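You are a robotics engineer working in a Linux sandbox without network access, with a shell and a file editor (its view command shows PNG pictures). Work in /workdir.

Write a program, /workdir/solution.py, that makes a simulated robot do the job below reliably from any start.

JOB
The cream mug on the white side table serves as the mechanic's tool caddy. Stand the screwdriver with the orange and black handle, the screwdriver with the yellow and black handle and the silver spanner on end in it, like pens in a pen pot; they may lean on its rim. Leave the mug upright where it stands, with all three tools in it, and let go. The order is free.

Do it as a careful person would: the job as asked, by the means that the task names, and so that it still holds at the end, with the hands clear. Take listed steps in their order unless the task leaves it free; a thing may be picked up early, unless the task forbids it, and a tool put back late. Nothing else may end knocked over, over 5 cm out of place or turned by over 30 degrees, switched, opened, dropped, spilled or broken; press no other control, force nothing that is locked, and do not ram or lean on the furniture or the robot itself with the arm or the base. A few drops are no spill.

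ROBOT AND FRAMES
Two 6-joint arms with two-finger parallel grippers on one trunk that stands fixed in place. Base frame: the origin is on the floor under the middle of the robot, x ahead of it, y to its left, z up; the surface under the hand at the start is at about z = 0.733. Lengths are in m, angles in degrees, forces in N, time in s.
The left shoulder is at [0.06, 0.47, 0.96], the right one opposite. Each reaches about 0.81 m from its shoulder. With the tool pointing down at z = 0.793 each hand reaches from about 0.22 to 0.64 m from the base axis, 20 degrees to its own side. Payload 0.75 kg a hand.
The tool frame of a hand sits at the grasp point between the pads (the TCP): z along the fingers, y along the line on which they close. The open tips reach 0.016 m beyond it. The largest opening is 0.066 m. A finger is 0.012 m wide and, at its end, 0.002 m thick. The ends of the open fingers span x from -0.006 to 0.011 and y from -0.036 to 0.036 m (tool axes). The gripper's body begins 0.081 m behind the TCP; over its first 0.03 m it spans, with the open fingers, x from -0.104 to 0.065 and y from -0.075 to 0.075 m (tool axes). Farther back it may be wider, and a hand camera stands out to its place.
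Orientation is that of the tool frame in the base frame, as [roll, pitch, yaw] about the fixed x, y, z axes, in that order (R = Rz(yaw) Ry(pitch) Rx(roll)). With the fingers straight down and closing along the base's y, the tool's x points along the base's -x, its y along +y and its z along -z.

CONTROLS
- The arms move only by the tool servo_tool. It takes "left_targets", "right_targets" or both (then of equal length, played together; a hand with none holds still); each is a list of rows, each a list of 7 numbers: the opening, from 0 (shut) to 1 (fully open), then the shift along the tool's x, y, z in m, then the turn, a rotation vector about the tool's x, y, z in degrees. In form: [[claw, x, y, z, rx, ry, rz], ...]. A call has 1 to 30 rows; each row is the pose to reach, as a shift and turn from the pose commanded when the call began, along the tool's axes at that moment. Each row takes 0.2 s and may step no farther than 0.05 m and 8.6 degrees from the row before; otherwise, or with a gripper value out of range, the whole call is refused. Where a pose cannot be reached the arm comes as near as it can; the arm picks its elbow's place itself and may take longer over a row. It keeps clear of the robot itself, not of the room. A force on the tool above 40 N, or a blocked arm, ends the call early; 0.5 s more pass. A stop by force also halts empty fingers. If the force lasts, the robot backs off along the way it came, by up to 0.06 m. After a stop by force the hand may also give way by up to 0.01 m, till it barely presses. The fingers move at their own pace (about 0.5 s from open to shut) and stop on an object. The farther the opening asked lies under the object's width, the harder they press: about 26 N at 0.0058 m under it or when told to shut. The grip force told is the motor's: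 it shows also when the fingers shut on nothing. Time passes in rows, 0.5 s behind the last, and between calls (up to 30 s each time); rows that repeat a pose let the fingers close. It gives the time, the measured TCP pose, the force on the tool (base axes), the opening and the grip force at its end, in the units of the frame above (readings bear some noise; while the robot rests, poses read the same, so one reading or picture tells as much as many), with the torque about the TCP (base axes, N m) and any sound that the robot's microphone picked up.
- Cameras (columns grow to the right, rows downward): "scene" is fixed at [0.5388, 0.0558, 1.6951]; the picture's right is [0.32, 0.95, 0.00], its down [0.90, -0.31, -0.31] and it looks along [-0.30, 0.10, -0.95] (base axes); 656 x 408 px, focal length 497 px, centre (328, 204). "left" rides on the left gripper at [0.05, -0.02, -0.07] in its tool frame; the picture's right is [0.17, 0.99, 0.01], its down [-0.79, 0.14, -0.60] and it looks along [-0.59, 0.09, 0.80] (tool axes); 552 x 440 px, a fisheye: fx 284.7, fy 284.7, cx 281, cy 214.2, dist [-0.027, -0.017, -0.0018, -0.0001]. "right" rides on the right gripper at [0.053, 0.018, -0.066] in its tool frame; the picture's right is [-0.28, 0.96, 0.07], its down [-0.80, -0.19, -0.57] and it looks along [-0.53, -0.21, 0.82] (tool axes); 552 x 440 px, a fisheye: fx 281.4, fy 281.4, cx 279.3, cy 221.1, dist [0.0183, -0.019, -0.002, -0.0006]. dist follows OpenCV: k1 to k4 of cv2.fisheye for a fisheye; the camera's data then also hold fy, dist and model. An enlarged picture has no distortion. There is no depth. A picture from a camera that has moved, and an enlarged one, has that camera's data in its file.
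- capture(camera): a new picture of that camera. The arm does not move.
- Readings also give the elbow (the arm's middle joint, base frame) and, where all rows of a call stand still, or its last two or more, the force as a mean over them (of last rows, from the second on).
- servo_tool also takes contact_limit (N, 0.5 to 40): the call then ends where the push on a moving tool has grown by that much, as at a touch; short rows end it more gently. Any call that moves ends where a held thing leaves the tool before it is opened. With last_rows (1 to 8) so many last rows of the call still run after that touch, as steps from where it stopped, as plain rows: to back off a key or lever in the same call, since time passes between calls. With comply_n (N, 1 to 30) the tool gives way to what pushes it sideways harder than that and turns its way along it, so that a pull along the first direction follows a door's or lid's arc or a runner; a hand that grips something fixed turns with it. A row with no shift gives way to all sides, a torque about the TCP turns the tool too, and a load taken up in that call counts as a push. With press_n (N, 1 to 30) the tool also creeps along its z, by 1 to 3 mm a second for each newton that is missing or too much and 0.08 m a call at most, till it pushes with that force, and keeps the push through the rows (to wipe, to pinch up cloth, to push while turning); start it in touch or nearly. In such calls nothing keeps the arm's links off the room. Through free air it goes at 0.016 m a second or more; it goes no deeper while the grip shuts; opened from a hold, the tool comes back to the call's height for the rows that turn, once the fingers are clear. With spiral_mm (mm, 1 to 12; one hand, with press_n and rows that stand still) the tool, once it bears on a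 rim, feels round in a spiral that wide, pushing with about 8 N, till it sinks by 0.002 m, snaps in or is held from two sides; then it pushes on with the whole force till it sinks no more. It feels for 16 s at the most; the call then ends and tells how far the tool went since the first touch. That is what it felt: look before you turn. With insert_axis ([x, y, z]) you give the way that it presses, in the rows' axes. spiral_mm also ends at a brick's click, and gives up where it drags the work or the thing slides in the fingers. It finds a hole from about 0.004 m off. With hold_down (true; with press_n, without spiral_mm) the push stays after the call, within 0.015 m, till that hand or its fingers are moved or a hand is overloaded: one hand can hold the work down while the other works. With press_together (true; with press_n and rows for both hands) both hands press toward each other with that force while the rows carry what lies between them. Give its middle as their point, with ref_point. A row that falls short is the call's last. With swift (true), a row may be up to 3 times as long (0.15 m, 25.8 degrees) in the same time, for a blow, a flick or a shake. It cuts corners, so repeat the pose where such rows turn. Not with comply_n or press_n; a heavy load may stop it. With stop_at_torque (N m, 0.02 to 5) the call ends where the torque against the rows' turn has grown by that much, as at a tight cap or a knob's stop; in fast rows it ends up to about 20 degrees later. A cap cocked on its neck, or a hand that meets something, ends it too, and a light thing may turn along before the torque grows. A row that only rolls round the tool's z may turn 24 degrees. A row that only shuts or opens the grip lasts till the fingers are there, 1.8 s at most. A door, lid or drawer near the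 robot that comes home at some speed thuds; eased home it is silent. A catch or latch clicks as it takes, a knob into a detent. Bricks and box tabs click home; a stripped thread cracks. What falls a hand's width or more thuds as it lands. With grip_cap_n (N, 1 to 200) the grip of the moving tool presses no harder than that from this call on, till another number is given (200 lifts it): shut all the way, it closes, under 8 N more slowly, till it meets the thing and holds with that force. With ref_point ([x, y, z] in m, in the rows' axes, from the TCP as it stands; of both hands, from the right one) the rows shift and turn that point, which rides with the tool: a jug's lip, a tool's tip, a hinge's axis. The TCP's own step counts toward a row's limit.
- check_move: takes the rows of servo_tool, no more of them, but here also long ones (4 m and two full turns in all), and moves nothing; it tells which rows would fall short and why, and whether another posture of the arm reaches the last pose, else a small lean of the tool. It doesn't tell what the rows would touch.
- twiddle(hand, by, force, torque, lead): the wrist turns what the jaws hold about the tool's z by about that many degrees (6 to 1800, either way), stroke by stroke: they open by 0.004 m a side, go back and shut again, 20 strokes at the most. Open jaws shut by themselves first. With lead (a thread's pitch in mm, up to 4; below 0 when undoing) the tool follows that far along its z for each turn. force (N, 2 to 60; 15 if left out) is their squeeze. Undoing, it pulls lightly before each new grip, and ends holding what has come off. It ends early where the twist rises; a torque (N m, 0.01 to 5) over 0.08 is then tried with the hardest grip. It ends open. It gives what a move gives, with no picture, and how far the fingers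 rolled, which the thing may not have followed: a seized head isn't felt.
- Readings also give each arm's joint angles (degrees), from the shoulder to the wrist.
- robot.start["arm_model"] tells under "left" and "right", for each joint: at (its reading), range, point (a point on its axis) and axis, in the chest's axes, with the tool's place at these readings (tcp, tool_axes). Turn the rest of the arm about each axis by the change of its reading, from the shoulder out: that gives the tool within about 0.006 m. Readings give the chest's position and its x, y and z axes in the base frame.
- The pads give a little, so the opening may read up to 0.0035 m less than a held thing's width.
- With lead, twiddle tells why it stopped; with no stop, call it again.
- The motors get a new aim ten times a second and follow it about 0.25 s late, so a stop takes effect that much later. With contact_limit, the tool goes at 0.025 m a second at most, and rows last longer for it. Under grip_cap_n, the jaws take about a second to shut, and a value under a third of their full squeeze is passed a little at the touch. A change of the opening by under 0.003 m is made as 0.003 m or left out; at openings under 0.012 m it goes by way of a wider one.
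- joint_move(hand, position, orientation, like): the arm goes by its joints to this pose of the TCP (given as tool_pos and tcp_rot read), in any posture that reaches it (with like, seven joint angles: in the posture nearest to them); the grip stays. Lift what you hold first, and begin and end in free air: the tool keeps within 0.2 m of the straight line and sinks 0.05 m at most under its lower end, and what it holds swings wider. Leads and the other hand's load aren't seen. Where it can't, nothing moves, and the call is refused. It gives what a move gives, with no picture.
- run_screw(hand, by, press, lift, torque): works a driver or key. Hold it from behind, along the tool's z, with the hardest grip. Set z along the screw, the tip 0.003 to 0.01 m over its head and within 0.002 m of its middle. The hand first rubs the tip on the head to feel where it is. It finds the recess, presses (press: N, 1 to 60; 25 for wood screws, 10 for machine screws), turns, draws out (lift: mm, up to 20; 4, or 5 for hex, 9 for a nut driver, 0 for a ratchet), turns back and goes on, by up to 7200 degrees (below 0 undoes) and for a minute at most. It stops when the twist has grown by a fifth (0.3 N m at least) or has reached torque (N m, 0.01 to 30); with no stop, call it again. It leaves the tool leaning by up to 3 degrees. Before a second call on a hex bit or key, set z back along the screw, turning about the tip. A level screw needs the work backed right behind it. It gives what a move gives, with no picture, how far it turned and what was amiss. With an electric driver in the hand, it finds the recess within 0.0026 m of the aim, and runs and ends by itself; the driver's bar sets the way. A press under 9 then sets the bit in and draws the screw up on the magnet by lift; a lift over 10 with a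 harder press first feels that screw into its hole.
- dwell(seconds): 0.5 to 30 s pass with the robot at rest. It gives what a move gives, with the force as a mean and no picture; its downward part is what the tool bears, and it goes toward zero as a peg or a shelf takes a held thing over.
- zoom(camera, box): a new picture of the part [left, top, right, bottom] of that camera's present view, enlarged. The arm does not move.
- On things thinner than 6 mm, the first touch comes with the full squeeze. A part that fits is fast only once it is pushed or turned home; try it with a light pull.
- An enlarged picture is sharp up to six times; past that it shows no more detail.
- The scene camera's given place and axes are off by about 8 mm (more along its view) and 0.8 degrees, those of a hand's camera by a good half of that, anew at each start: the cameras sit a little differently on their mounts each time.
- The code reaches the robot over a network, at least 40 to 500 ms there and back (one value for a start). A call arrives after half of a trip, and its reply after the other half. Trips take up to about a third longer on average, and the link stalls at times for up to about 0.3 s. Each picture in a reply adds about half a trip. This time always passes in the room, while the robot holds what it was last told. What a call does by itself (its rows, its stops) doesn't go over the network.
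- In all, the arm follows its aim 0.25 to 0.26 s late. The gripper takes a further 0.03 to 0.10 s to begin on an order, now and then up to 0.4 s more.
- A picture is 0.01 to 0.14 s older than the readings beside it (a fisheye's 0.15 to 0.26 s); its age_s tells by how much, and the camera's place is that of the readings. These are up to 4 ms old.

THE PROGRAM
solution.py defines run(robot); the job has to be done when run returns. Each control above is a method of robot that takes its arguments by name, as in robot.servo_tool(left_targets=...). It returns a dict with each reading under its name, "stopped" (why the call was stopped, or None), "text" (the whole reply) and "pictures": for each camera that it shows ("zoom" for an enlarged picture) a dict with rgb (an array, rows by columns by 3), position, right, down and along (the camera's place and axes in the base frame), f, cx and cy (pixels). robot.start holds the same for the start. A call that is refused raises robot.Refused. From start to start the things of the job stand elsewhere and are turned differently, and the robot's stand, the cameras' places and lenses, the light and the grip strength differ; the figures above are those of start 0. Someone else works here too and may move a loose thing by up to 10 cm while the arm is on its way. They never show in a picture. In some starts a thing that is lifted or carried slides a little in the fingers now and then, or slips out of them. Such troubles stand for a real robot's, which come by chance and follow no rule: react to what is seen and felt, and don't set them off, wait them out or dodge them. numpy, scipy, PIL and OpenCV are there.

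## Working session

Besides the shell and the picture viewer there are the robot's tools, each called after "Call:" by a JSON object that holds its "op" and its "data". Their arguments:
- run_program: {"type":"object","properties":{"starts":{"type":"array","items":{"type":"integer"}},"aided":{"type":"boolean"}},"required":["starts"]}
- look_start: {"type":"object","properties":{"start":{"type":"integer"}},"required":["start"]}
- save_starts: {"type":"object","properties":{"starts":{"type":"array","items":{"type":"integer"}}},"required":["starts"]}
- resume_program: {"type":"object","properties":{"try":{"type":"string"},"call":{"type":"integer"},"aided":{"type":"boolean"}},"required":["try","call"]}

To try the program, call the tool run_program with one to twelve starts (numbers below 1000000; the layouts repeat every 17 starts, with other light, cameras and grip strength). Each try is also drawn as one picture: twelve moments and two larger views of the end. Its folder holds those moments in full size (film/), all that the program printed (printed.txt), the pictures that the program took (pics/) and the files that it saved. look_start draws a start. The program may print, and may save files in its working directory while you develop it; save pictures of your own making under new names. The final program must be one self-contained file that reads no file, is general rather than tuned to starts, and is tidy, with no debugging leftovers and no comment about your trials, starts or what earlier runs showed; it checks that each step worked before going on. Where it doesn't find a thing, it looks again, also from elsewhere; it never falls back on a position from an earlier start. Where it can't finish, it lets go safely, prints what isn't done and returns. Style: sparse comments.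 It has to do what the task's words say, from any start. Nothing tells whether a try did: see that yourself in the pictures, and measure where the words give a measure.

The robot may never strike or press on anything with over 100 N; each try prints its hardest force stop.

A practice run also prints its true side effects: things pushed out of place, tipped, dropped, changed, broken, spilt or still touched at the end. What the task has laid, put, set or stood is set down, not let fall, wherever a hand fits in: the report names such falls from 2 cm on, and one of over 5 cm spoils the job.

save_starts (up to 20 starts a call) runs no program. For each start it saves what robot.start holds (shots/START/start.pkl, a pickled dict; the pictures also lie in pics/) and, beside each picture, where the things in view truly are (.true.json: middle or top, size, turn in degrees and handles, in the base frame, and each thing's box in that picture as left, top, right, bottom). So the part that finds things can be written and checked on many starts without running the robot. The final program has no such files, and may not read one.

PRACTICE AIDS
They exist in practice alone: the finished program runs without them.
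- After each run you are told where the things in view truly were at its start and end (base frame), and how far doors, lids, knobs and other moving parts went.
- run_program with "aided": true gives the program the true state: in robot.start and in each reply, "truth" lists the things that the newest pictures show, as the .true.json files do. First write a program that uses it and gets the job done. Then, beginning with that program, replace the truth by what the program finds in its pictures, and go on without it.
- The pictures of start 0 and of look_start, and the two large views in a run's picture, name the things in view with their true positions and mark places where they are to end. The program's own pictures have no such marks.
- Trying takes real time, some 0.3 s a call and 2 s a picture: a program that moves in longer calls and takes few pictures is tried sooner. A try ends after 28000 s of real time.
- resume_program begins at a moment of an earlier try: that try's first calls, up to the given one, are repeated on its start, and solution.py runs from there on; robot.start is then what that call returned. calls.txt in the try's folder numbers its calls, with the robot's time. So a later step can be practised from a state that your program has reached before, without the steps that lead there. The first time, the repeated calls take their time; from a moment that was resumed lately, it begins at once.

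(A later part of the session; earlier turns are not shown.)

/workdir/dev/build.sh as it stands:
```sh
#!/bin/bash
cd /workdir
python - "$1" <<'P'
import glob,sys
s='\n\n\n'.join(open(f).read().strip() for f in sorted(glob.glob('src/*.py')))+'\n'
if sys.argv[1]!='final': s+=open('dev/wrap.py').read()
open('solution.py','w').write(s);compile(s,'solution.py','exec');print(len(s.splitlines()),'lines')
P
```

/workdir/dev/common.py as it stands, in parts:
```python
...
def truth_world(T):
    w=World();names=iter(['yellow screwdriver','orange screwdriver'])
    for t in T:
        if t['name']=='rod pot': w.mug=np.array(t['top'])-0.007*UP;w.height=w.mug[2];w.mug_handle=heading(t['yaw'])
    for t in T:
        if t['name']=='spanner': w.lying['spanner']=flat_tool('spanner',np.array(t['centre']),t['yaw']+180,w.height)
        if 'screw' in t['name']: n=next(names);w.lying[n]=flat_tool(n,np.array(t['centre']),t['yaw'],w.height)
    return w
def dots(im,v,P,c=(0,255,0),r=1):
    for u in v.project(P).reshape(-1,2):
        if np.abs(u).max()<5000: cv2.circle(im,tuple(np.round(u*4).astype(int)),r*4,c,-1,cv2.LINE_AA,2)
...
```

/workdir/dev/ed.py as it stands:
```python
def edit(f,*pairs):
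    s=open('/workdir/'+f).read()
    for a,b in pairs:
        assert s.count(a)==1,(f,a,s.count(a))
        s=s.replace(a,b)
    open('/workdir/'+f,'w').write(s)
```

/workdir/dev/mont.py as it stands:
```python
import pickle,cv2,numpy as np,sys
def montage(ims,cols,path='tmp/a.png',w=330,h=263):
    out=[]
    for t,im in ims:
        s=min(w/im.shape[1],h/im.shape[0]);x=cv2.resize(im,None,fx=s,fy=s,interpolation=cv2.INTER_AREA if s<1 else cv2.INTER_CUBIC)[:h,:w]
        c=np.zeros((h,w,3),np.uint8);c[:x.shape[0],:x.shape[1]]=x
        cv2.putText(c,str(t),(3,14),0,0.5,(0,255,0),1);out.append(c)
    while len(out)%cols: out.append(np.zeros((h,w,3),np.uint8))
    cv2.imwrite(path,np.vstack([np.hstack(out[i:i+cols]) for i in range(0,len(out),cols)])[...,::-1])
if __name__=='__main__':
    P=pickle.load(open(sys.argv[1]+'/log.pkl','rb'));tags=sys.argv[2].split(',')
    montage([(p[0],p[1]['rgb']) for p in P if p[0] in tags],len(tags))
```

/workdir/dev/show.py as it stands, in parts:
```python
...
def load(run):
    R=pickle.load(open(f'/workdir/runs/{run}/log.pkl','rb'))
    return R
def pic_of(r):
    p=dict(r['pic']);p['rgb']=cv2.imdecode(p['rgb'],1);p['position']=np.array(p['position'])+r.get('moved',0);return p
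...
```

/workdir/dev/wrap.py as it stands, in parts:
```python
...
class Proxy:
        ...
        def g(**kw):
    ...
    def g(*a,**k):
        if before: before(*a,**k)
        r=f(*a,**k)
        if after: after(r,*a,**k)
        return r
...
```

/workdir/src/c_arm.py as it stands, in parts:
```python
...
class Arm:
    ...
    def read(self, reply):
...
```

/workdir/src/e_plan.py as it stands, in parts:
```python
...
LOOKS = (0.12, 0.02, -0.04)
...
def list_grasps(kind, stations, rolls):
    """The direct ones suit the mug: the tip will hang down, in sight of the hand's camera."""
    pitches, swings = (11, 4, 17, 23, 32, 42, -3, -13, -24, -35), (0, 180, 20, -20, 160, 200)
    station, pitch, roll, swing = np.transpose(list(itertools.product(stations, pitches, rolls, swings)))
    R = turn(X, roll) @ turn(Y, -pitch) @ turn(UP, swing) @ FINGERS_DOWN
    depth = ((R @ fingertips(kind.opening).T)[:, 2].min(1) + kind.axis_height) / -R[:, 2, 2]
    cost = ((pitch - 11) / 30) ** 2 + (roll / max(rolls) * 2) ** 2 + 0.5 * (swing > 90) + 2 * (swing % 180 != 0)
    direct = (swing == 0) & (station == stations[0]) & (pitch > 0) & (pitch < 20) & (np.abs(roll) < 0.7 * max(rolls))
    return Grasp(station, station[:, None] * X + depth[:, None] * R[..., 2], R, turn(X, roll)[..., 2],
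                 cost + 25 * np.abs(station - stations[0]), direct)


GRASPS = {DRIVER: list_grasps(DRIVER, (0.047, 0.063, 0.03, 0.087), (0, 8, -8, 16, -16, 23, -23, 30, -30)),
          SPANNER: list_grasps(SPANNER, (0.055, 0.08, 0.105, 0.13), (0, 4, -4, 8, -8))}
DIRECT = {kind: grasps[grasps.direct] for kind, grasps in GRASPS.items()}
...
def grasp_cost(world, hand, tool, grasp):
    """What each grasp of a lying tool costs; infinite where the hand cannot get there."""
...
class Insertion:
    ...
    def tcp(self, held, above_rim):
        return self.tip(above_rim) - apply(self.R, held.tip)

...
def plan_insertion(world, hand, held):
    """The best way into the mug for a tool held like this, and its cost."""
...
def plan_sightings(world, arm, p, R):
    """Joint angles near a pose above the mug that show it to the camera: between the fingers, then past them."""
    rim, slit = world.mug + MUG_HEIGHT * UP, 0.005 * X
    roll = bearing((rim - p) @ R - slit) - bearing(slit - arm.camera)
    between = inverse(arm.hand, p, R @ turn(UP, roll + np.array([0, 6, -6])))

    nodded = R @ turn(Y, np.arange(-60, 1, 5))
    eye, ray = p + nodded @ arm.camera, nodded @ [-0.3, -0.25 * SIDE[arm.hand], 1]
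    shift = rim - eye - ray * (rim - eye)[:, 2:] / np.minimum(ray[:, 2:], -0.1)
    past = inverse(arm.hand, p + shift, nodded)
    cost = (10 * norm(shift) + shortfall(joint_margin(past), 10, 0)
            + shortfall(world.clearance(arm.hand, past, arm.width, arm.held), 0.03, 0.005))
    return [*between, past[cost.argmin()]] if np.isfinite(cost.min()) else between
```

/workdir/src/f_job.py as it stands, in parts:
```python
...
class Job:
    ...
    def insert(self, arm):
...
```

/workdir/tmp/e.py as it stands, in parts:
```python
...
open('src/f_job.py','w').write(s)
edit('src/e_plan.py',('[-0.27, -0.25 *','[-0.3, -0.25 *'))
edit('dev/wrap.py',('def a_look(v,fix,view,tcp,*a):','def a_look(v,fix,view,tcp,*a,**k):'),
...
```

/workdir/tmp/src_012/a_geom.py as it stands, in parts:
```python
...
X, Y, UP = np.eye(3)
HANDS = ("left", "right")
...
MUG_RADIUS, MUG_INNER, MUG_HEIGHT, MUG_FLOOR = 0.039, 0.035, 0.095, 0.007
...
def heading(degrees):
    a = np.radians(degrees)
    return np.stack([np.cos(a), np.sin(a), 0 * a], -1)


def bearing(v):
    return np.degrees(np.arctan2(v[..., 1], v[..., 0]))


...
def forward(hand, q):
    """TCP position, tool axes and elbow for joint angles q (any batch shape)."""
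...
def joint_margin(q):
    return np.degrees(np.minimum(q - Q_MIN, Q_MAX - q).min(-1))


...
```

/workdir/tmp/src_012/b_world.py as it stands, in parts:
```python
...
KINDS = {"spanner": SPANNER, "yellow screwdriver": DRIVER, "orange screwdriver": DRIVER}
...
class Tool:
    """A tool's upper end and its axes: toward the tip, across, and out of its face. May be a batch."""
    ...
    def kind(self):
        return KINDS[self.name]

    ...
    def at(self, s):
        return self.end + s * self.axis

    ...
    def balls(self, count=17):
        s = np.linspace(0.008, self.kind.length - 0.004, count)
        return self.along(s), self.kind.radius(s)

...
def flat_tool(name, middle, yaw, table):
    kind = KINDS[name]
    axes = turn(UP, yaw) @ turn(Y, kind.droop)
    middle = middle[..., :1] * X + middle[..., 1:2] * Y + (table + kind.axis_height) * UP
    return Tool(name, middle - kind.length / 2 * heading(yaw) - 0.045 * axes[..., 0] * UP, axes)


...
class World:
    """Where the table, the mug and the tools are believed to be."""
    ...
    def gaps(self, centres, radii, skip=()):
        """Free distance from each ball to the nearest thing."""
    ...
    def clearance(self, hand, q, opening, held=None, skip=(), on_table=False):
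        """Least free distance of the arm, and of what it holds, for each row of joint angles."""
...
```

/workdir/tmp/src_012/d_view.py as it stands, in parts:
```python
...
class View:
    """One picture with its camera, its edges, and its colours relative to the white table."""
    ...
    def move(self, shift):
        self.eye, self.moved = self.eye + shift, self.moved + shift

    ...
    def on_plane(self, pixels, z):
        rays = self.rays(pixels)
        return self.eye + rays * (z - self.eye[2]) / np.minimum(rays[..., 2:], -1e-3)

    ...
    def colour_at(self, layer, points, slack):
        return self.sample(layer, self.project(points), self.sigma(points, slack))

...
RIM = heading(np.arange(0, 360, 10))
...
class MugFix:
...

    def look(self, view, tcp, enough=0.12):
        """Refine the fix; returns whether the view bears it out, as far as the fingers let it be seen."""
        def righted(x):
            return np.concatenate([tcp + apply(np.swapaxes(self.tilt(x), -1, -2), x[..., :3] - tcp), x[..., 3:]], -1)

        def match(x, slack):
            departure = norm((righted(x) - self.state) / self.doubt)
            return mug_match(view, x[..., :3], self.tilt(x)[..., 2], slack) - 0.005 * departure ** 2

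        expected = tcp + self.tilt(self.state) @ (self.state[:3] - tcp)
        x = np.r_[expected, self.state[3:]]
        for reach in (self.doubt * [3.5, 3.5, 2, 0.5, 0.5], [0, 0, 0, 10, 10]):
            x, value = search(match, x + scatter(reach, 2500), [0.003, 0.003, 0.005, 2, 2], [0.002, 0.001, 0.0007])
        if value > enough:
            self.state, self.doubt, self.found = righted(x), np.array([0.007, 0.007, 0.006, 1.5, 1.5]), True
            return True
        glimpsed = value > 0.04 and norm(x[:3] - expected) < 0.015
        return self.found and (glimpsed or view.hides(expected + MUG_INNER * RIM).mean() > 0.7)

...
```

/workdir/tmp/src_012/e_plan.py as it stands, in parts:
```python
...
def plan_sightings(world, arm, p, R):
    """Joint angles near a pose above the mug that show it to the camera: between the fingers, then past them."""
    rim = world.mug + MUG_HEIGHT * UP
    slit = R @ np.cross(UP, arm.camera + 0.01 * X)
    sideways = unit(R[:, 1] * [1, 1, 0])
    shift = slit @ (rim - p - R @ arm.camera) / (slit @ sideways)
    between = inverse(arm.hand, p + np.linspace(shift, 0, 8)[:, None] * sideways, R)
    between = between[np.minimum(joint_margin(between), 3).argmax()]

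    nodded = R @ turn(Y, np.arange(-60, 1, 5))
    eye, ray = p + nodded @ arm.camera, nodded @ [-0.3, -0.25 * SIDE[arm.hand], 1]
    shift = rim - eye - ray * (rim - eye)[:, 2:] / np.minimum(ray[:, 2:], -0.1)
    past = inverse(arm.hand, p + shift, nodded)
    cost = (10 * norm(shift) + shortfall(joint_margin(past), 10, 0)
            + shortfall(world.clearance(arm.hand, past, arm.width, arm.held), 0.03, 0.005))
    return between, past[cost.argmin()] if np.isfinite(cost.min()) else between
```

```bash
cd /workdir && cat > dev/t_mc.py <<'P'
exec(open('/workdir/dev/common.py').read())
def desc(g):
    z=g.R[:,2];return 's%.3f %s pitch %.0f roll %.0f sw %.0f'%(g.station,'A' if g.R[0,0]<0 else 'B',np.degrees(np.arcsin(z[0])),np.degrees(np.arctan2(z[1],-z[2])),np.degrees(np.arcsin(g.R[0,1])))
rng=np.random.default_rng(1);N=int(sys.argv[3]);tot=bad=0
for i in range(int(sys.argv[1]),int(sys.argv[2])):
    s=pickle.load(open(f'shots/{i}/start.pkl','rb'));T=json.load(open(f'shots/{i}/pics/000_scene.true.json'))['things']
    ov=View(s['pictures']['scene'])
    m=(ov.layers['table']>0.5).astype(np.uint8);m=cv2.morphologyEx(m,cv2.MORPH_OPEN,np.ones((9,9)));c=max(cv2.findContours(m,0,2)[0],key=cv2.contourArea)
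    ov.layers['table']=cv2.fillConvexPoly(np.zeros(m.shape,np.float32),cv2.convexHull(c),1.0)
    w=truth_world(T);P=ov.on_plane(cv2.convexHull(c)[:,0].astype(float),w.height)
    print('layout',i,'table',P.min(0)[:2].round(2),P.max(0)[:2].round(2),'mug',w.mug[:2].round(2),[(n[0],*t.at(t.kind.length/2)[:2].round(2).tolist(),round(bearing(t.axis))) for n,t in w.lying.items()])
    for k in range(N):
        w=truth_world(T);w.overview=ov
        n=list(KINDS)[rng.choice(3,p=[.6,.2,.2])];t=w.lying[n]
        t=flat_tool(n,t.at(t.kind.length/2)+rng.uniform(.055,.1)*heading(rng.uniform(0,360)),bearing(t.axis)+rng.uniform(-12,12),w.height)
        if w.gaps(*t.balls(),skip=(n,'table','robot')).min()<0.005 or ov.colour_at('table',t.balls()[0],0.01).min()<0.7: continue
        w.lying[n]=t;tot+=1
        ok=any(np.isfinite(grasp_cost(w,h,t,GRASPS[t.kind])).any() for h in HANDS)
        if not ok: bad+=1;print('   NO GRASP',n,t.at(t.kind.length/2)[:2],round(bearing(t.axis)),'mug gap %.0f'%(1000*w.gaps(*t.balls(),skip=(*KINDS,'table','robot')).min()))
print(tot,bad)
P
time python dev/t_mc.py 0 17 60
```

```text
layout 0 table [ 0.17 -0.37] [0.7  0.89] mug [0.4 0.3] [('y', 0.4, -0.02, -167), ('o', 0.51, 0.2, 164), ('s', 0.32, 0.45, -37)]
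layout 1 table [ 0.19 -0.47] [0.68 0.69] mug [0.57 0.16] [('y', 0.37, -0.11, -81), ('o', 0.46, -0.05, 84), ('s', 0.45, 0.32, 127)]
layout 2 table [ 0.19 -0.4 ] [0.73 0.57] mug [0.27 0.27] [('y', 0.28, 0.1, -14), ('o', 0.52, 0.02, 93), ('s', 0.49, 0.36, -157)]
   NO GRASP orange screwdriver [0.6162 0.047 ] 101 mug gap 311
layout 3 table [ 0.19 -0.35] [0.79 0.38] mug [0.37 0.25] [('y', 0.28, -0.03, -162), ('o', 0.45, -0.09, -66), ('s', 0.5, 0.2, -45)]
layout 4 table [ 0.18 -0.3 ] [0.71 0.68] mug [0.27 0.28] [('y', 0.23, 0.11, 178), ('o', 0.38, 0.03, -80), ('s', 0.46, 0.45, 15)]
layout 5 table [ 0.17 -0.43] [0.74 0.64] mug [0.37 0.18] [('y', 0.46, 0.03, -25), ('o', 0.51, -0.07, 4), ('s', 0.4, 0.38, 103)]
layout 6 table [ 0.16 -0.67] [1.06 0.32] mug [0.37 0.02] [('y', 0.25, -0.13, 175), ('o', 0.47, -0.35, 83), ('s', 0.59, 0.06, -56)]
   NO GRASP spanner [0.6874 0.08  ] -60 mug gap 231
   NO GRASP spanner [ 0.6351 -0.0106] -45 mug gap 132
   NO GRASP spanner [0.6626 0.0152] -61 mug gap 184
   NO GRASP spanner [0.6731 0.0207] -49 mug gap 181
   NO GRASP spanner [ 0.6631 -0.0006] -66 mug gap 187
layout 7 table [ 0.09 -0.4 ] [0.68 0.86] mug [0.43 0.21] [('y', 0.22, 0.15, 83), ('o', 0.52, -0.01, -50), ('s', 0.48, 0.35, 50)]
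   NO GRASP yellow screwdriver [0.1741 0.1786] 83 mug gap 205
   NO GRASP yellow screwdriver [0.1569 0.1201] 91 mug gap 230
   NO GRASP yellow screwdriver [0.1509 0.147 ] 94 mug gap 233
   NO GRASP yellow screwdriver [0.1855 0.0781] 85 mug gap 194
layout 8 table [ 0.2  -0.35] [0.83 0.7 ] mug [0.49 0.22] [('y', 0.32, 0.05, -47), ('o', 0.47, -0.09, -93), ('s', 0.49, 0.43, -94)]
layout 9 table [ 0.18 -0.36] [0.82 0.64] mug [0.55 0.09] [('y', 0.3, -0.03, -117), ('o', 0.48, -0.09, -35), ('s', 0.42, 0.25, -59)]
layout 10 table [ 0.11 -0.37] [0.65 0.75] mug [0.31 0.28] [('y', 0.3, 0.1, -55), ('o', 0.51, 0.05, 157), ('s', 0.32, 0.44, 168)]
layout 11 table [ 0.19 -0.38] [0.9  0.92] mug [0.42 0.27] [('y', 0.42, -0.07, 82), ('o', 0.52, -0.06, -96), ('s', 0.59, 0.46, -5)]
layout 12 table [ 0.19 -0.45] [0.77 0.84] mug [0.49 0.15] [('y', 0.29, 0.03, 113), ('o', 0.54, -0.01, 179), ('s', 0.5, 0.25, 166)]
   NO GRASP orange screwdriver [0.5421 0.056 ] -177 mug gap 33
layout 13 table [ 0.19 -0.43] [0.81 0.86] mug [0.24 0.23] [('y', 0.27, -0.01, 170), ('o', 0.55, 0.03, 41), ('s', 0.53, 0.37, 137)]
layout 14 table [ 0.19 -0.45] [0.76 0.65] mug [0.34 0.25] [('y', 0.35, -0.06, -88), ('o', 0.54, -0.0, 41), ('s', 0.52, 0.19, -29)]
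layout 15 table [ 0.2  -0.39] [0.76 0.83] mug [0.3  0.24] [('y', 0.26, 0.05, -85), ('o', 0.58, 0.06, -52), ('s', 0.46, 0.46, 178)]
layout 16 table [ 0.22 -0.51] [0.86 0.8 ] mug [0.47 0.21] [('y', 0.38, -0.07, 103), ('o', 0.51, -0.16, 79), ('s', 0.52, 0.36, -156)]
838 11
real	0m37.098s
user	0m37.165s
sys	0m0.080s
```

```bash
cd /workdir && python - <<'P'
import sys;sys.path.insert(0,'dev')
from ed import edit
edit('src/e_plan.py',
('(11, 4, 17, 23, 32, 42, -3, -13, -24, -35), (0, 180, 20, -20, 160, 200)','(11, 4, 17, 23, 32, 39, 45, -3, -13, -24, -35, -43), (0, 180, 20, -20, 160, 200)'),
('(0.047, 0.063, 0.03, 0.087)','(0.047, 0.063, 0.03, 0.087, 0.017)'),
('(0.055, 0.08, 0.105, 0.13)','(0.055, 0.08, 0.105, 0.13, 0.035, 0.145)'))
P
python dev/t_mc.py 0 17 60 | grep -v ^layout; grep -h PICK runs/00[6-8]_*/log.txt runs/01*/log.txt | cut -c13- | sed 's/yellow \|orange //;s/left \|right //' | sort | uniq -c | sort -rn | head -60
```

```text
   NO GRASP orange screwdriver [0.6162 0.047 ] 101 mug gap 311
   NO GRASP spanner [ 0.6631 -0.0006] -66 mug gap 187
   NO GRASP yellow screwdriver [0.1741 0.1786] 83 mug gap 205
   NO GRASP yellow screwdriver [0.1569 0.1201] 91 mug gap 230
   NO GRASP yellow screwdriver [0.1509 0.147 ] 94 mug gap 233
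   NO GRASP yellow screwdriver [0.1855 0.0781] 85 mug gap 194
838 6
    106 spanner s0.055 A pitch 11 roll 0 sw 0
     66 screwdriver s0.047 A pitch 11 roll 0 sw 0
     17 spanner s0.055 A pitch 4 roll 0 sw 0
     12 spanner s0.055 A pitch -13 roll 0 sw 0
     10 screwdriver s0.047 A pitch 28 roll 0 sw 0
     10 screwdriver s0.047 A pitch 23 roll 0 sw 0
      8 spanner s0.055 B pitch 11 roll 0 sw -0
      8 screwdriver s0.047 A pitch 4 roll 0 sw 0
      8 screwdriver s0.047 A pitch 17 roll 0 sw 0
      7 screwdriver s0.047 A pitch 4 roll 8 sw 0
      6 screwdriver s0.047 A pitch 11 roll 8 sw 0
      5 spanner s0.080 A pitch -3 roll 0 sw 0
      5 spanner s0.055 B pitch -13 roll 0 sw -0
      5 screwdriver s0.047 A pitch 23 roll 8 sw 0
      4 spanner s0.080 A pitch -13 roll 0 sw 0
      4 spanner s0.055 A pitch 6 roll 0 sw 0
      4 spanner s0.055 A pitch 23 roll 0 sw 0
      4 spanner s0.055 A pitch 17 roll 0 sw 0
      4 screwdriver s0.047 A pitch 4 roll 16 sw 0
      4 screwdriver s0.047 A pitch 4 roll -8 sw 0
      4 screwdriver s0.047 A pitch 13 roll 0 sw 0
      4 screwdriver s0.047 A pitch -13 roll -8 sw 0
      3 spanner s0.130 A pitch -13 roll 0 sw 0
      3 spanner s0.055 A pitch 32 roll 0 sw 0
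      3 screwdriver s0.047 A pitch 32 roll 0 sw 0
      2 spanner s0.055 A pitch 23 roll 4 sw 0
      2 spanner s0.055 A pitch 13 roll 0 sw 0
      2 screwdriver s0.087 A pitch -3 roll 0 sw 0
      2 screwdriver s0.087 A pitch -24 roll 8 sw 0
      2 screwdriver s0.087 A pitch -13 roll 8 sw 0
      2 screwdriver s0.047 A pitch 32 roll -8 sw 0
      2 screwdriver s0.047 A pitch 28 roll 8 sw 0
      2 screwdriver s0.047 A pitch 17 roll 8 sw 0
      2 screwdriver s0.047 A pitch 11 roll -8 sw 0
      2 screwdriver s0.047 A pitch -3 roll 0 sw 0
      2 screwdriver s0.047 A pitch -13 roll 8 sw 0
      1 spanner s0.130 A pitch -3 roll 0 sw 0
      1 spanner s0.080 B pitch -13 roll 0 sw -0
      1 spanner s0.055 A pitch 4 roll 4 sw 0
      1 screwdriver s0.087 A pitch 4 roll 8 sw 0
      1 screwdriver s0.087 A pitch -24 roll -16 sw 0
      1 screwdriver s0.063 A pitch 4 roll 23 sw 0
      1 screwdriver s0.047 B pitch -3 roll 0 sw -0
      1 screwdriver s0.047 A pitch 6 roll -8 sw 0
      1 screwdriver s0.047 A pitch 4 roll 23 sw 0
      1 screwdriver s0.047 A pitch 11 roll 16 sw 0
      1 screwdriver s0.030 A pitch 17 roll 0 sw 0
```

```bash
cd /workdir && sed -i 's/(0.055, 0.08, 0.105, 0.13, 0.035, 0.145)/(0.055, 0.08, 0.105, 0.13, 0.04, 0.145)/' src/e_plan.py && sed -i 's/def look(self, view, tcp, enough=0.12):/def look(self, view, tcp):/; s/if value > enough:/if value > 0.12:/' src/d_view.py && cat > tmp/t11.py <<'P'
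exec(open('/workdir/dev/ana.py').read())
ims=[]
for d in sorted(glob.glob('/workdir/runs/010_*')):
    R=load(d.split('/')[-1]);o=''
    for a,r in zip(R,R[1:]):
        A=r['arm']
        if r['tag']!='insert' or a['tag']=='insert': continue
        w=World();w.mug=r['mug'];w.height=w.mug[2];w.standing={n:Tool(n,*t) for n,t in r['standing'].items()}
        held=Tool(*A['held']);way,c=plan_insertion(w,r['cam'],held)
        pic=pic_of(r);v=View(pic,r['white']);v.move(r['moved'])
        class arm: hand=r['cam'];camera=(v.eye-A['p'])@A['R'];width=A['width']
        arm.held=held;p=w.mug+way.tcp(held,LOOKS[0])
        Q=plan_sightings(w,arm,p,way.R);q=Q[0];p2,R2,_=forward(arm.hand,q)
        o+=' | %s n%d roll %2.0f m%3.0f gap %3.0f'%(held.name[0],len(Q),np.degrees(Rotation.from_matrix(way.R.T@R2).magnitude()),joint_margin(q),1000*w.clearance(arm.hand,np.array(Q[:3]),arm.width,held).min())
        im=pic['rgb'].copy();dots(im,v,A['p']+(w.mug+MUG_HEIGHT*UP+MUG_RADIUS*RIM-p2)@R2@A['R'].T,(255,0,255),3)
        if held.name[0]!='y': ims.append((d[-3:],im))
    print(d[-12:],o)
montage(ims[:28],7,'/workdir/tmp/a.png',w=280,h=224)
P
python tmp/t11.py; dev/build.sh dev
```

```text
010_start100  | s n4 roll 18 m 24 gap 118 | y n4 roll 13 m 40 gap  71 | o n4 roll 28 m 41 gap  67
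010_start101  | s n4 roll 11 m 32 gap 116 | y n4 roll  2 m 24 gap  83 | o n4 roll  1 m 45 gap  57 | o n4 roll  0 m 45 gap  57
010_start102  | s n4 roll 19 m 22 gap 118 | y n4 roll 15 m 44 gap  69 | o n4 roll 11 m 36 gap  68
010_start103  | s n4 roll 12 m 24 gap 115 | y n4 roll  0 m 27 gap  78 | y n4 roll  3 m 28 gap  75 | o n4 roll  3 m 37 gap  56
010_start104  | s n4 roll 12 m 26 gap 116 | y n4 roll 17 m 45 gap 102 | o n4 roll 22 m 25 gap  53
010_start105  | s n4 roll 29 m 28 gap 122 | s n4 roll 29 m 22 gap 121 | y n4 roll 34 m 43 gap 127 | o n4 roll 39 m 45 gap  74 | o n4 roll 40 m 35 gap  85
010_start106  | s n4 roll 14 m 26 gap 117 | y n4 roll 17 m 42 gap  99 | o n4 roll 22 m 29 gap  51
010_start107  | s n4 roll 11 m 27 gap 116 | y n3 roll  4 m 18 gap  77 | y n3 roll  5 m 18 gap  77 | y n4 roll  7 m 43 gap  75 | y n3 roll  5 m 17 gap  82 | o n4 roll  3 m 39 gap  66
010_start108  | s n4 roll 24 m 24 gap 119 | y n4 roll  4 m 31 gap  77 | o n4 roll  1 m 28 gap  49
010_start109  | s n4 roll 10 m 28 gap 116 | y n4 roll 17 m 25 gap  91 | o n4 roll 19 m 26 gap  71
010_start110  | s n4 roll 36 m 29 gap 128 | s n4 roll 35 m 39 gap 129 | y n4 roll 41 m 25 gap 133 | o n4 roll 25 m 31 gap  80
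010_start116  | s n4 roll 15 m 28 gap 117 | y n4 roll 22 m 47 gap 107 | o n4 roll 24 m 40 gap  58
1383 lines
```

View /workdir/tmp/a.png

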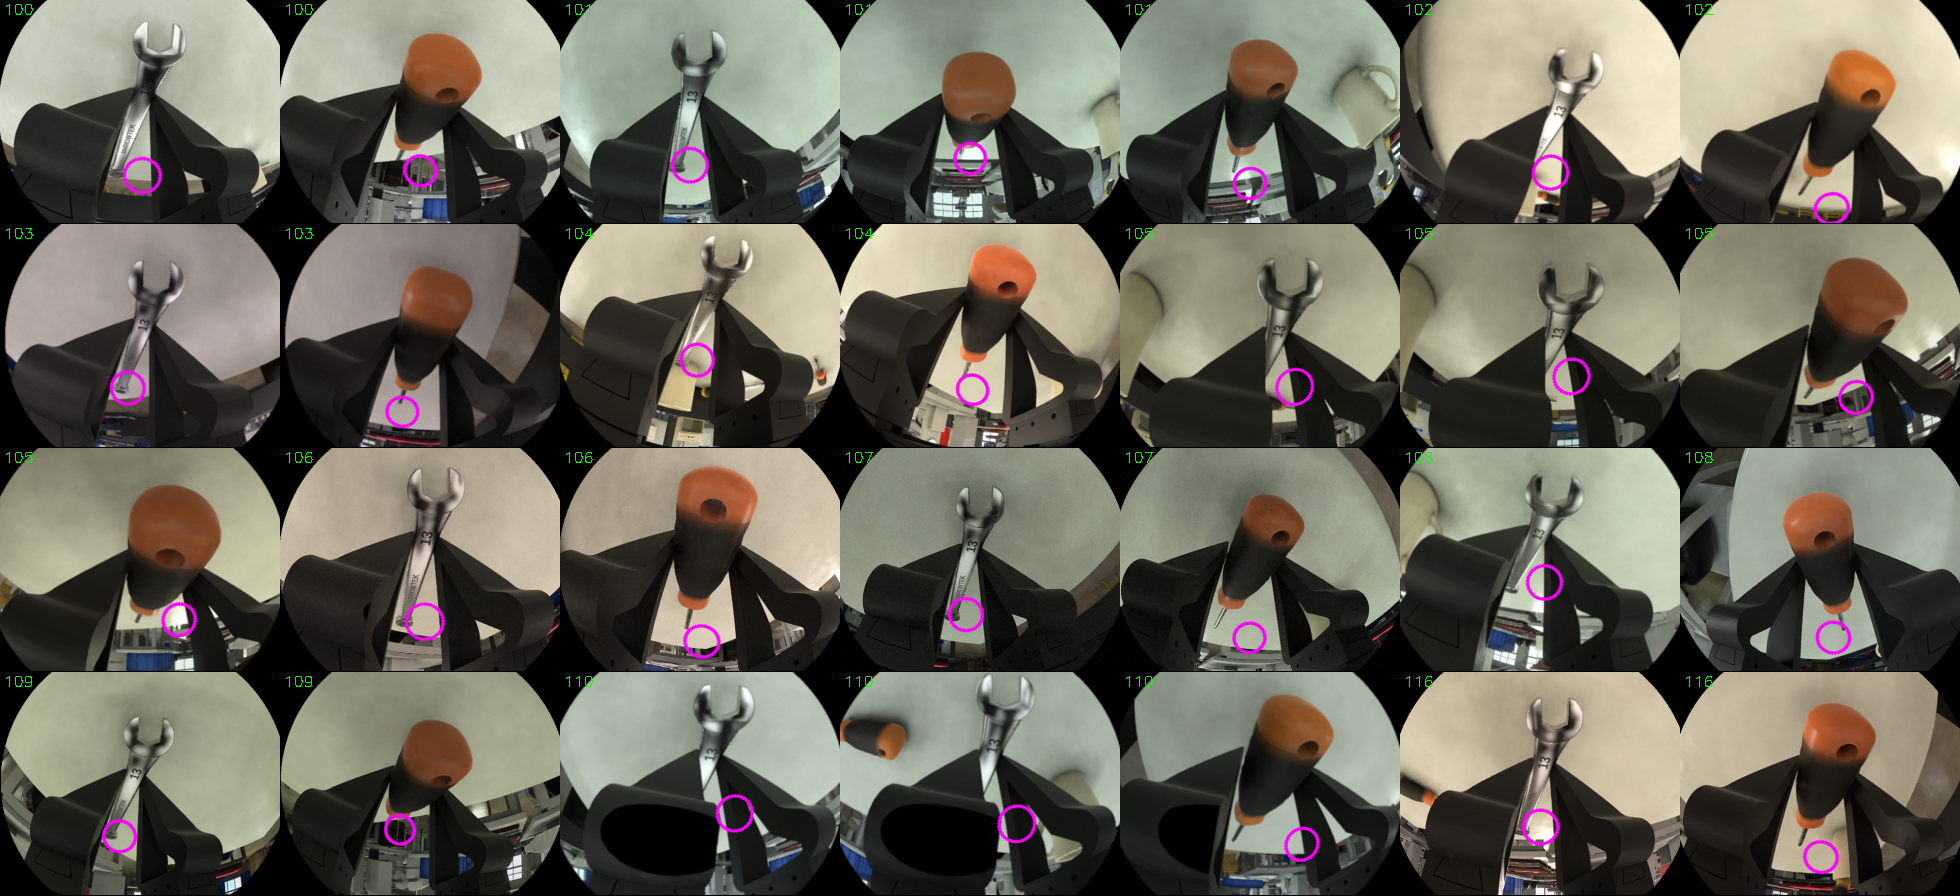

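```bash
cd /workdir && python - <<'P'
import sys;sys.path.insert(0,'dev')
from ed import edit
edit('src/e_plan.py',
('''    rim, slit = world.mug + MUG_HEIGHT * UP, 0.005 * X
    roll = bearing((rim - p) @ R - slit) - bearing(slit - arm.camera)
''','''    rim = world.mug + MUG_HEIGHT * UP
    roll = bearing((p - rim) @ R) - bearing(arm.camera)
'''))
P
python tmp/t11.py; dev/build.sh dev
```

```text
010_start100  | s n4 roll 16 m 24 gap 117 | y n4 roll 11 m 40 gap  70 | o n4 roll 26 m 41 gap  66
010_start101  | s n4 roll 10 m 32 gap 116 | y n4 roll  1 m 24 gap  82 | o n4 roll  0 m 45 gap  58 | o n4 roll  0 m 45 gap  57
010_start102  | s n4 roll 17 m 22 gap 117 | y n4 roll 13 m 44 gap  69 | o n4 roll  9 m 36 gap  65
010_start103  | s n4 roll 11 m 24 gap 115 | y n4 roll  1 m 27 gap  79 | y n4 roll  2 m 28 gap  75 | o n4 roll  4 m 37 gap  56
010_start104  | s n4 roll 11 m 26 gap 116 | y n4 roll 16 m 45 gap  99 | o n4 roll 21 m 25 gap  53
010_start105  | s n4 roll 26 m 28 gap 121 | s n4 roll 26 m 22 gap 120 | y n4 roll 32 m 43 gap 124 | o n4 roll 36 m 45 gap  71 | o n4 roll 38 m 35 gap  81
010_start106  | s n4 roll 12 m 26 gap 116 | y n4 roll 16 m 42 gap  96 | o n4 roll 20 m 29 gap  51
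010_start107  | s n4 roll 10 m 27 gap 116 | y n3 roll  3 m 18 gap  77 | y n3 roll  3 m 18 gap  77 | y n4 roll  6 m 44 gap  75 | y n3 roll  4 m 17 gap  82 | o n4 roll  1 m 39 gap  63
010_start108  | s n4 roll 22 m 24 gap 118 | y n4 roll  3 m 31 gap  77 | o n4 roll  2 m 28 gap  49
010_start109  | s n4 roll  9 m 28 gap 116 | y n4 roll 16 m 25 gap  90 | o n4 roll 19 m 26 gap  71
010_start110  | s n4 roll 33 m 29 gap 125 | s n4 roll 32 m 39 gap 125 | y n4 roll 38 m 25 gap 128 | o n4 roll 21 m 31 gap  78
010_start116  | s n4 roll 13 m 28 gap 116 | y n4 roll 21 m 47 gap 105 | o n4 roll 23 m 40 gap  57
1383 lines
```

View /workdir/tmp/a.png

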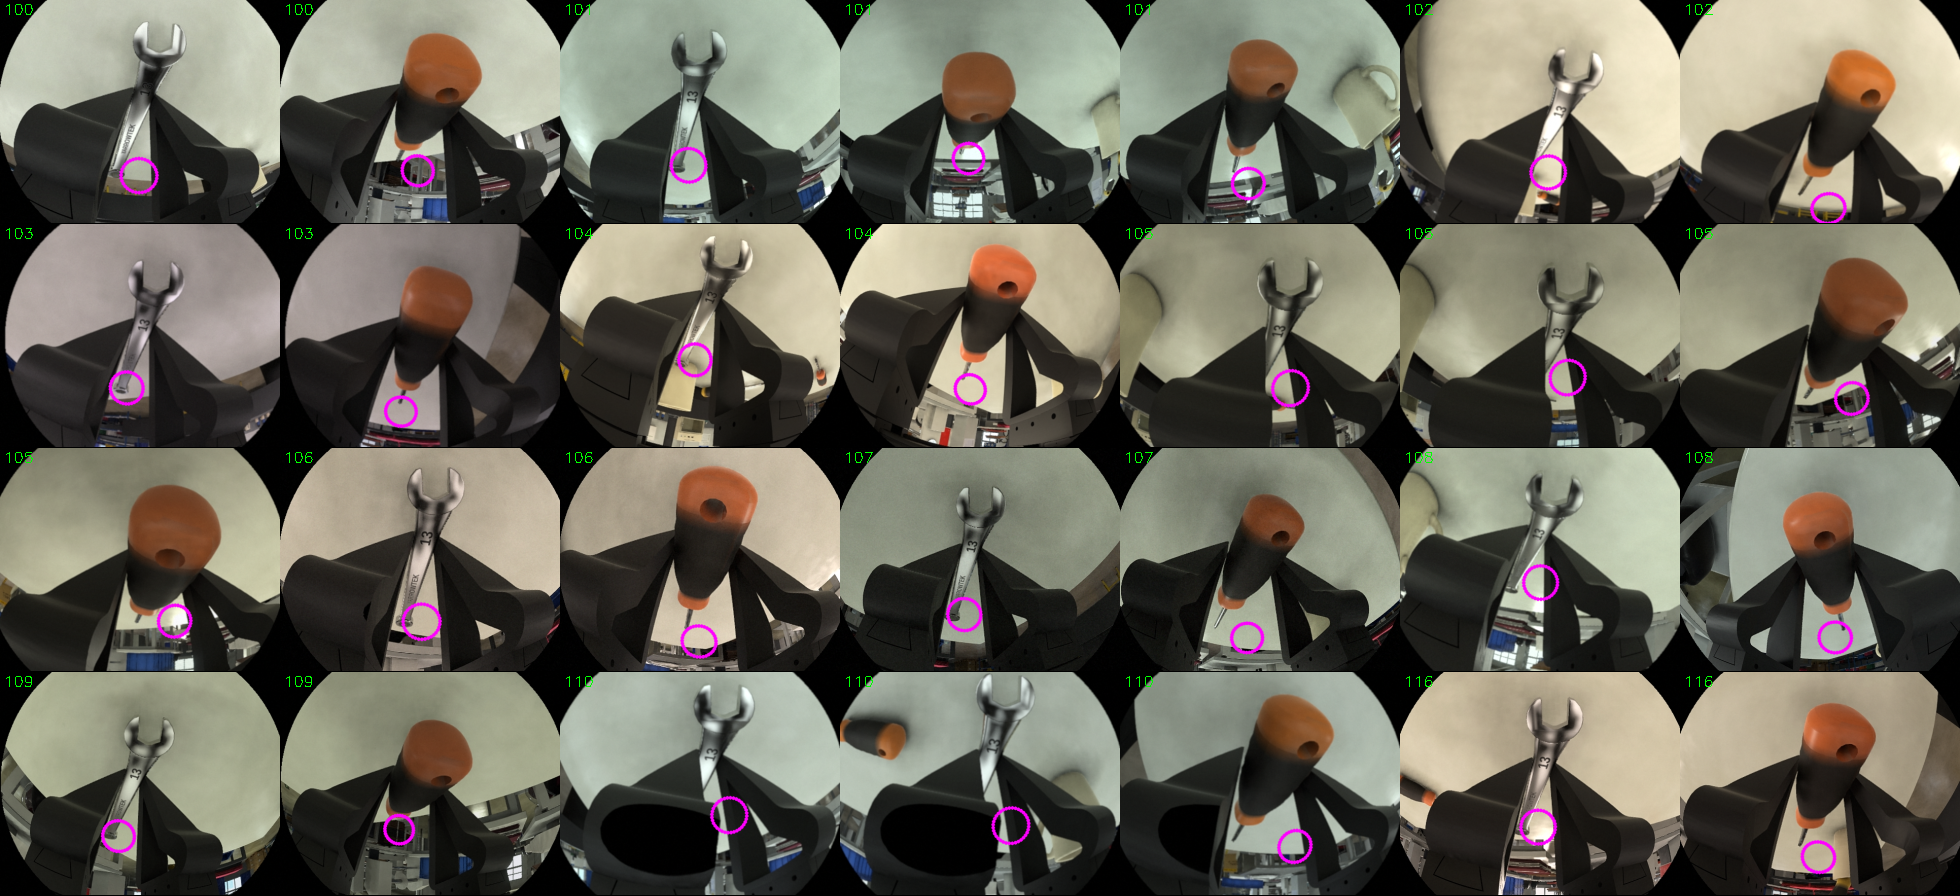

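```bash
cd /workdir && python - <<'P'
import sys;sys.path.insert(0,'dev')
from ed import edit
edit('src/e_plan.py',
('''    roll = bearing((p - rim) @ R) - bearing(arm.camera)
''','''    roll = bearing((p - rim) @ R) - 0.9 * bearing(arm.camera)
'''))
P
dev/build.sh dev; grep -n enough solution.py
```

```text
1383 lines
892:def shortfall(value, enough, least):
893:    """0 from enough upward, rising to 1 at least, and infinite below that."""
894:    return np.where(value < least, np.inf, np.maximum((enough - value) / (enough - least), 0) ** 2)
```

Call:
{"op": "run_program", "data": {"starts": [200,201,202,203,204,205,206,207,208,209,210,211]}}

```text
start 200: the program ran to its end; ended at 209 s after 109 calls; force stops 0; side effects: none; picture: runs/013_start200/film.png
truly, at the start (base frame, m): cross screwdriver middle [0.266, -0.005, 0.756], turned 170.0 degrees; rod pot top [0.24, 0.229, 0.748], turned 29.0 degrees; cross screwdriver middle [0.546, 0.031, 0.756], turned 41.0 degrees; spanner middle [0.528, 0.366, 0.745], turned -43.0 degrees; mug middle [0.255, 0.237, 0.788], turned 29.0 degrees
truly, at the end (base frame, m): cross screwdriver middle [0.255, 0.223, 0.838], turned 160.0 degrees; rod pot top [0.24, 0.229, 0.748], turned 29.0 degrees; cross screwdriver middle [0.22, 0.229, 0.839], turned 21.0 degrees; spanner middle [0.248, 0.209, 0.821], turned -73.0 degrees
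All three tools stand in the mug.

start 201: the program ran to its end; ended at 211 s after 115 calls; force stops 0; side effects: none; picture: runs/013_start201/film.png
truly, at the start (base frame, m): cross screwdriver middle [0.349, -0.056, 0.755], turned -88.0 degrees; rod pot top [0.338, 0.249, 0.747], turned 137.0 degrees; cross screwdriver middle [0.539, -0.004, 0.755], turned 41.0 degrees; spanner middle [0.518, 0.192, 0.744], turned 151.0 degrees; mug middle [0.325, 0.261, 0.787], turned 137.0 degrees
truly, at the end (base frame, m): cross screwdriver middle [0.354, 0.241, 0.837], turned 145.0 degrees; rod pot top [0.338, 0.248, 0.747], turned 138.0 degrees; cross screwdriver middle [0.35, 0.267, 0.836], turned -163.0 degrees; spanner middle [0.333, 0.227, 0.82], turned -114.0 degrees
Setback: the yellow screwdriver is not where it was
All three tools stand in the mug.

start 202: the program ran to its end; ended at 198 s after 106 calls; force stops 0; side effects: none; picture: runs/013_start202/film.png
truly, at the start (base frame, m): cross screwdriver middle [0.259, 0.054, 0.757], turned -85.0 degrees; rod pot top [0.305, 0.235, 0.749], turned 83.0 degrees; cross screwdriver middle [0.58, 0.061, 0.757], turned -52.0 degrees; spanner middle [0.464, 0.455, 0.746], turned -2.0 degrees; mug middle [0.307, 0.253, 0.789], turned 83.0 degrees
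truly, at the end (base frame, m): cross screwdriver middle [0.292, 0.224, 0.839], turned 39.0 degrees; rod pot top [0.305, 0.235, 0.749], turned 83.0 degrees; cross screwdriver middle [0.292, 0.251, 0.841], turned -8.0 degrees; spanner middle [0.318, 0.218, 0.821], turned -50.0 degrees
All three tools stand in the mug.

start 203: the program ran to its end; ended at 272 s after 134 calls; force stops 0; side effects: none; picture: runs/013_start203/film.png
truly, at the start (base frame, m): cross screwdriver middle [0.379, -0.066, 0.756], turned 103.0 degrees; rod pot top [0.468, 0.214, 0.747], turned -177.0 degrees; cross screwdriver middle [0.507, -0.157, 0.756], turned 79.0 degrees; spanner middle [0.522, 0.356, 0.744], turned 24.0 degrees; mug middle [0.45, 0.214, 0.788], turned -177.0 degrees
truly, at the end (base frame, m): cross screwdriver middle [0.453, 0.207, 0.837], turned 24.0 degrees; rod pot top [0.469, 0.215, 0.747], turned -177.0 degrees; cross screwdriver middle [0.467, 0.24, 0.837], turned -42.0 degrees; spanner middle [0.458, 0.196, 0.82], turned -107.0 degrees
Setback: the yellow screwdriver is not where it was
All three tools stand in the mug.

start 204: the program ran to its end; ended at 250 s after 128 calls; force stops 0; side effects: none; picture: runs/013_start204/film.png
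truly, at the start (base frame, m): cross screwdriver middle [0.399, -0.02, 0.749], turned -167.0 degrees; rod pot top [0.405, 0.3, 0.74], turned 152.0 degrees; cross screwdriver middle [0.506, 0.2, 0.749], turned 164.0 degrees; spanner middle [0.319, 0.448, 0.737], turned 143.0 degrees; mug middle [0.389, 0.308, 0.781], turned 152.0 degrees
truly, at the end (base frame, m): cross screwdriver middle [0.393, 0.289, 0.831], turned 29.0 degrees; rod pot top [0.405, 0.3, 0.74], turned 152.0 degrees; cross screwdriver middle [0.424, 0.303, 0.832], turned 158.0 degrees; spanner middle [0.396, 0.28, 0.813], turned -112.0 degrees
All three tools stand in the mug.

start 205: the program ran to its end; ended at 269 s after 132 calls; force stops 0; side effects: none; picture: runs/013_start205/film.png
truly, at the start (base frame, m): cross screwdriver middle [0.371, -0.106, 0.747], turned -81.0 degrees; rod pot top [0.574, 0.154, 0.739], turned -100.0 degrees; cross screwdriver middle [0.462, -0.047, 0.747], turned 84.0 degrees; spanner middle [0.452, 0.319, 0.735], turned -53.0 degrees; mug middle [0.57, 0.137, 0.779], turned -100.0 degrees
truly, at the end (base frame, m): cross screwdriver middle [0.569, 0.137, 0.829], turned 81.0 degrees; rod pot top [0.574, 0.154, 0.739], turned -100.0 degrees; cross screwdriver middle [0.548, 0.182, 0.828], turned -27.0 degrees; spanner middle [0.595, 0.151, 0.811], turned -2.0 degrees
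Setback: stopped in row 6 (left hand): the held thing left the tool; the commanded pose is now the measured one
Setback: the orange screwdriver is not where it was
All three tools stand in the mug.

start 206: the program ran to its end; ended at 276 s after 125 calls; force stops 0; side effects: none; picture: runs/013_start206/film.png
truly, at the start (base frame, m): cross screwdriver middle [0.277, 0.099, 0.741], turned -14.0 degrees; rod pot top [0.27, 0.273, 0.732], turned -141.0 degrees; cross screwdriver middle [0.52, 0.021, 0.741], turned 93.0 degrees; spanner middle [0.488, 0.36, 0.729], turned 23.0 degrees; mug middle [0.256, 0.261, 0.773], turned -141.0 degrees
truly, at the end (base frame, m): cross screwdriver middle [0.278, 0.257, 0.822], turned 108.0 degrees; cross screwdriver middle [0.292, 0.295, 0.822], turned -167.0 degrees; spanner middle [0.253, 0.259, 0.805], turned -155.0 degrees
All three tools stand in the mug.

start 207: the program ran to its end; ended at 193 s after 109 calls; force stops 0; side effects: none; picture: runs/013_start207/film.png
truly, at the start (base frame, m): cross screwdriver middle [0.278, -0.031, 0.754], turned -162.0 degrees; rod pot top [0.368, 0.247, 0.746], turned 177.0 degrees; cross screwdriver middle [0.452, -0.088, 0.754], turned -66.0 degrees; spanner middle [0.503, 0.198, 0.743], turned 135.0 degrees; mug middle [0.35, 0.248, 0.786], turned 177.0 degrees
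truly, at the end (base frame, m): cross screwdriver middle [0.378, 0.234, 0.836], turned 136.0 degrees; rod pot top [0.368, 0.247, 0.746], turned 177.0 degrees; cross screwdriver middle [0.373, 0.278, 0.835], turned -121.0 degrees; spanner middle [0.36, 0.227, 0.819], turned -121.0 degrees
All three tools stand in the mug.

start 208: the program ran to its end; ended at 287 s after 145 calls; force stops 0; side effects: none; picture: runs/013_start208/film.png
truly, at the start (base frame, m): cross screwdriver middle [0.226, 0.106, 0.752], turned 178.0 degrees; rod pot top [0.273, 0.28, 0.744], turned -95.0 degrees; cross screwdriver middle [0.379, 0.028, 0.752], turned -80.0 degrees; spanner middle [0.455, 0.449, 0.741], turned -164.0 degrees; mug middle [0.271, 0.262, 0.784], turned -95.0 degrees
truly, at the end (base frame, m): cross screwdriver middle [0.282, 0.266, 0.834], turned 118.0 degrees; cross screwdriver middle [0.282, 0.31, 0.836], turned -158.0 degrees; spanner middle [0.259, 0.264, 0.817], turned -135.0 degrees
Setback: the yellow screwdriver lies askew in the fingers
Setback: stopped in row 1 (left hand): the held thing left the tool; the commanded pose is now the measured one
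Setback: the orange screwdriver lies askew in the fingers
All three tools stand in the mug.

start 209: the program ran to its end; ended at 187 s after 89 calls; force stops 0; side effects: none; picture: runs/013_start209/film.png
truly, at the start (base frame, m): cross screwdriver middle [0.458, 0.028, 0.741], turned -25.0 degrees; rod pot top [0.373, 0.181, 0.733], turned -12.0 degrees; cross screwdriver middle [0.51, -0.072, 0.741], turned 4.0 degrees; spanner middle [0.404, 0.383, 0.729], turned -77.0 degrees; mug middle [0.391, 0.177, 0.773], turned -12.0 degrees
truly, at the end (base frame, m): cross screwdriver middle [0.373, 0.198, 0.823], turned -89.0 degrees; rod pot top [0.373, 0.181, 0.733], turned -12.0 degrees; cross screwdriver middle [0.353, 0.173, 0.824], turned -19.0 degrees; spanner middle [0.385, 0.199, 0.805], turned 47.0 degrees
All three tools stand in the mug.

start 210: the program ran to its end; ended at 196 s after 110 calls; force stops 0; side effects: none; picture: runs/013_start210/film.png
truly, at the start (base frame, m): cross screwdriver middle [0.25, -0.127, 0.749], turned 175.0 degrees; rod pot top [0.366, 0.015, 0.74], turned -4.0 degrees; cross screwdriver middle [0.468, -0.353, 0.749], turned 83.0 degrees; spanner middle [0.594, 0.06, 0.737], turned 124.0 degrees; mug middle [0.384, 0.014, 0.781], turned -4.0 degrees
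truly, at the end (base frame, m): cross screwdriver middle [0.376, 0.031, 0.831], turned -142.0 degrees; rod pot top [0.366, 0.015, 0.74], turned -5.0 degrees; cross screwdriver middle [0.355, 0.018, 0.834], turned -1.0 degrees; spanner middle [0.376, -0.004, 0.813], turned -63.0 degrees
All three tools stand in the mug.

start 211: the program ran to its end; ended at 298 s after 149 calls; force stops 0; side effects: none; picture: runs/013_start211/film.png
truly, at the start (base frame, m): cross screwdriver middle [0.225, 0.154, 0.742], turned 83.0 degrees; rod pot top [0.427, 0.211, 0.734], turned -57.0 degrees; cross screwdriver middle [0.518, -0.014, 0.742], turned -50.0 degrees; spanner middle [0.485, 0.348, 0.731], turned -130.0 degrees; mug middle [0.436, 0.196, 0.774], turned -57.0 degrees
truly, at the end (base frame, m): cross screwdriver middle [0.442, 0.202, 0.824], turned 156.0 degrees; rod pot top [0.427, 0.212, 0.734], turned -57.0 degrees; cross screwdriver middle [0.419, 0.195, 0.824], turned 74.0 degrees; spanner middle [0.439, 0.229, 0.807], turned 65.0 degrees
Setback: the spanner is not where it was
Setback: stopped in row 4 (left hand): the held thing left the tool; the commanded pose is now the measured one
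All three tools stand in the mug.
```

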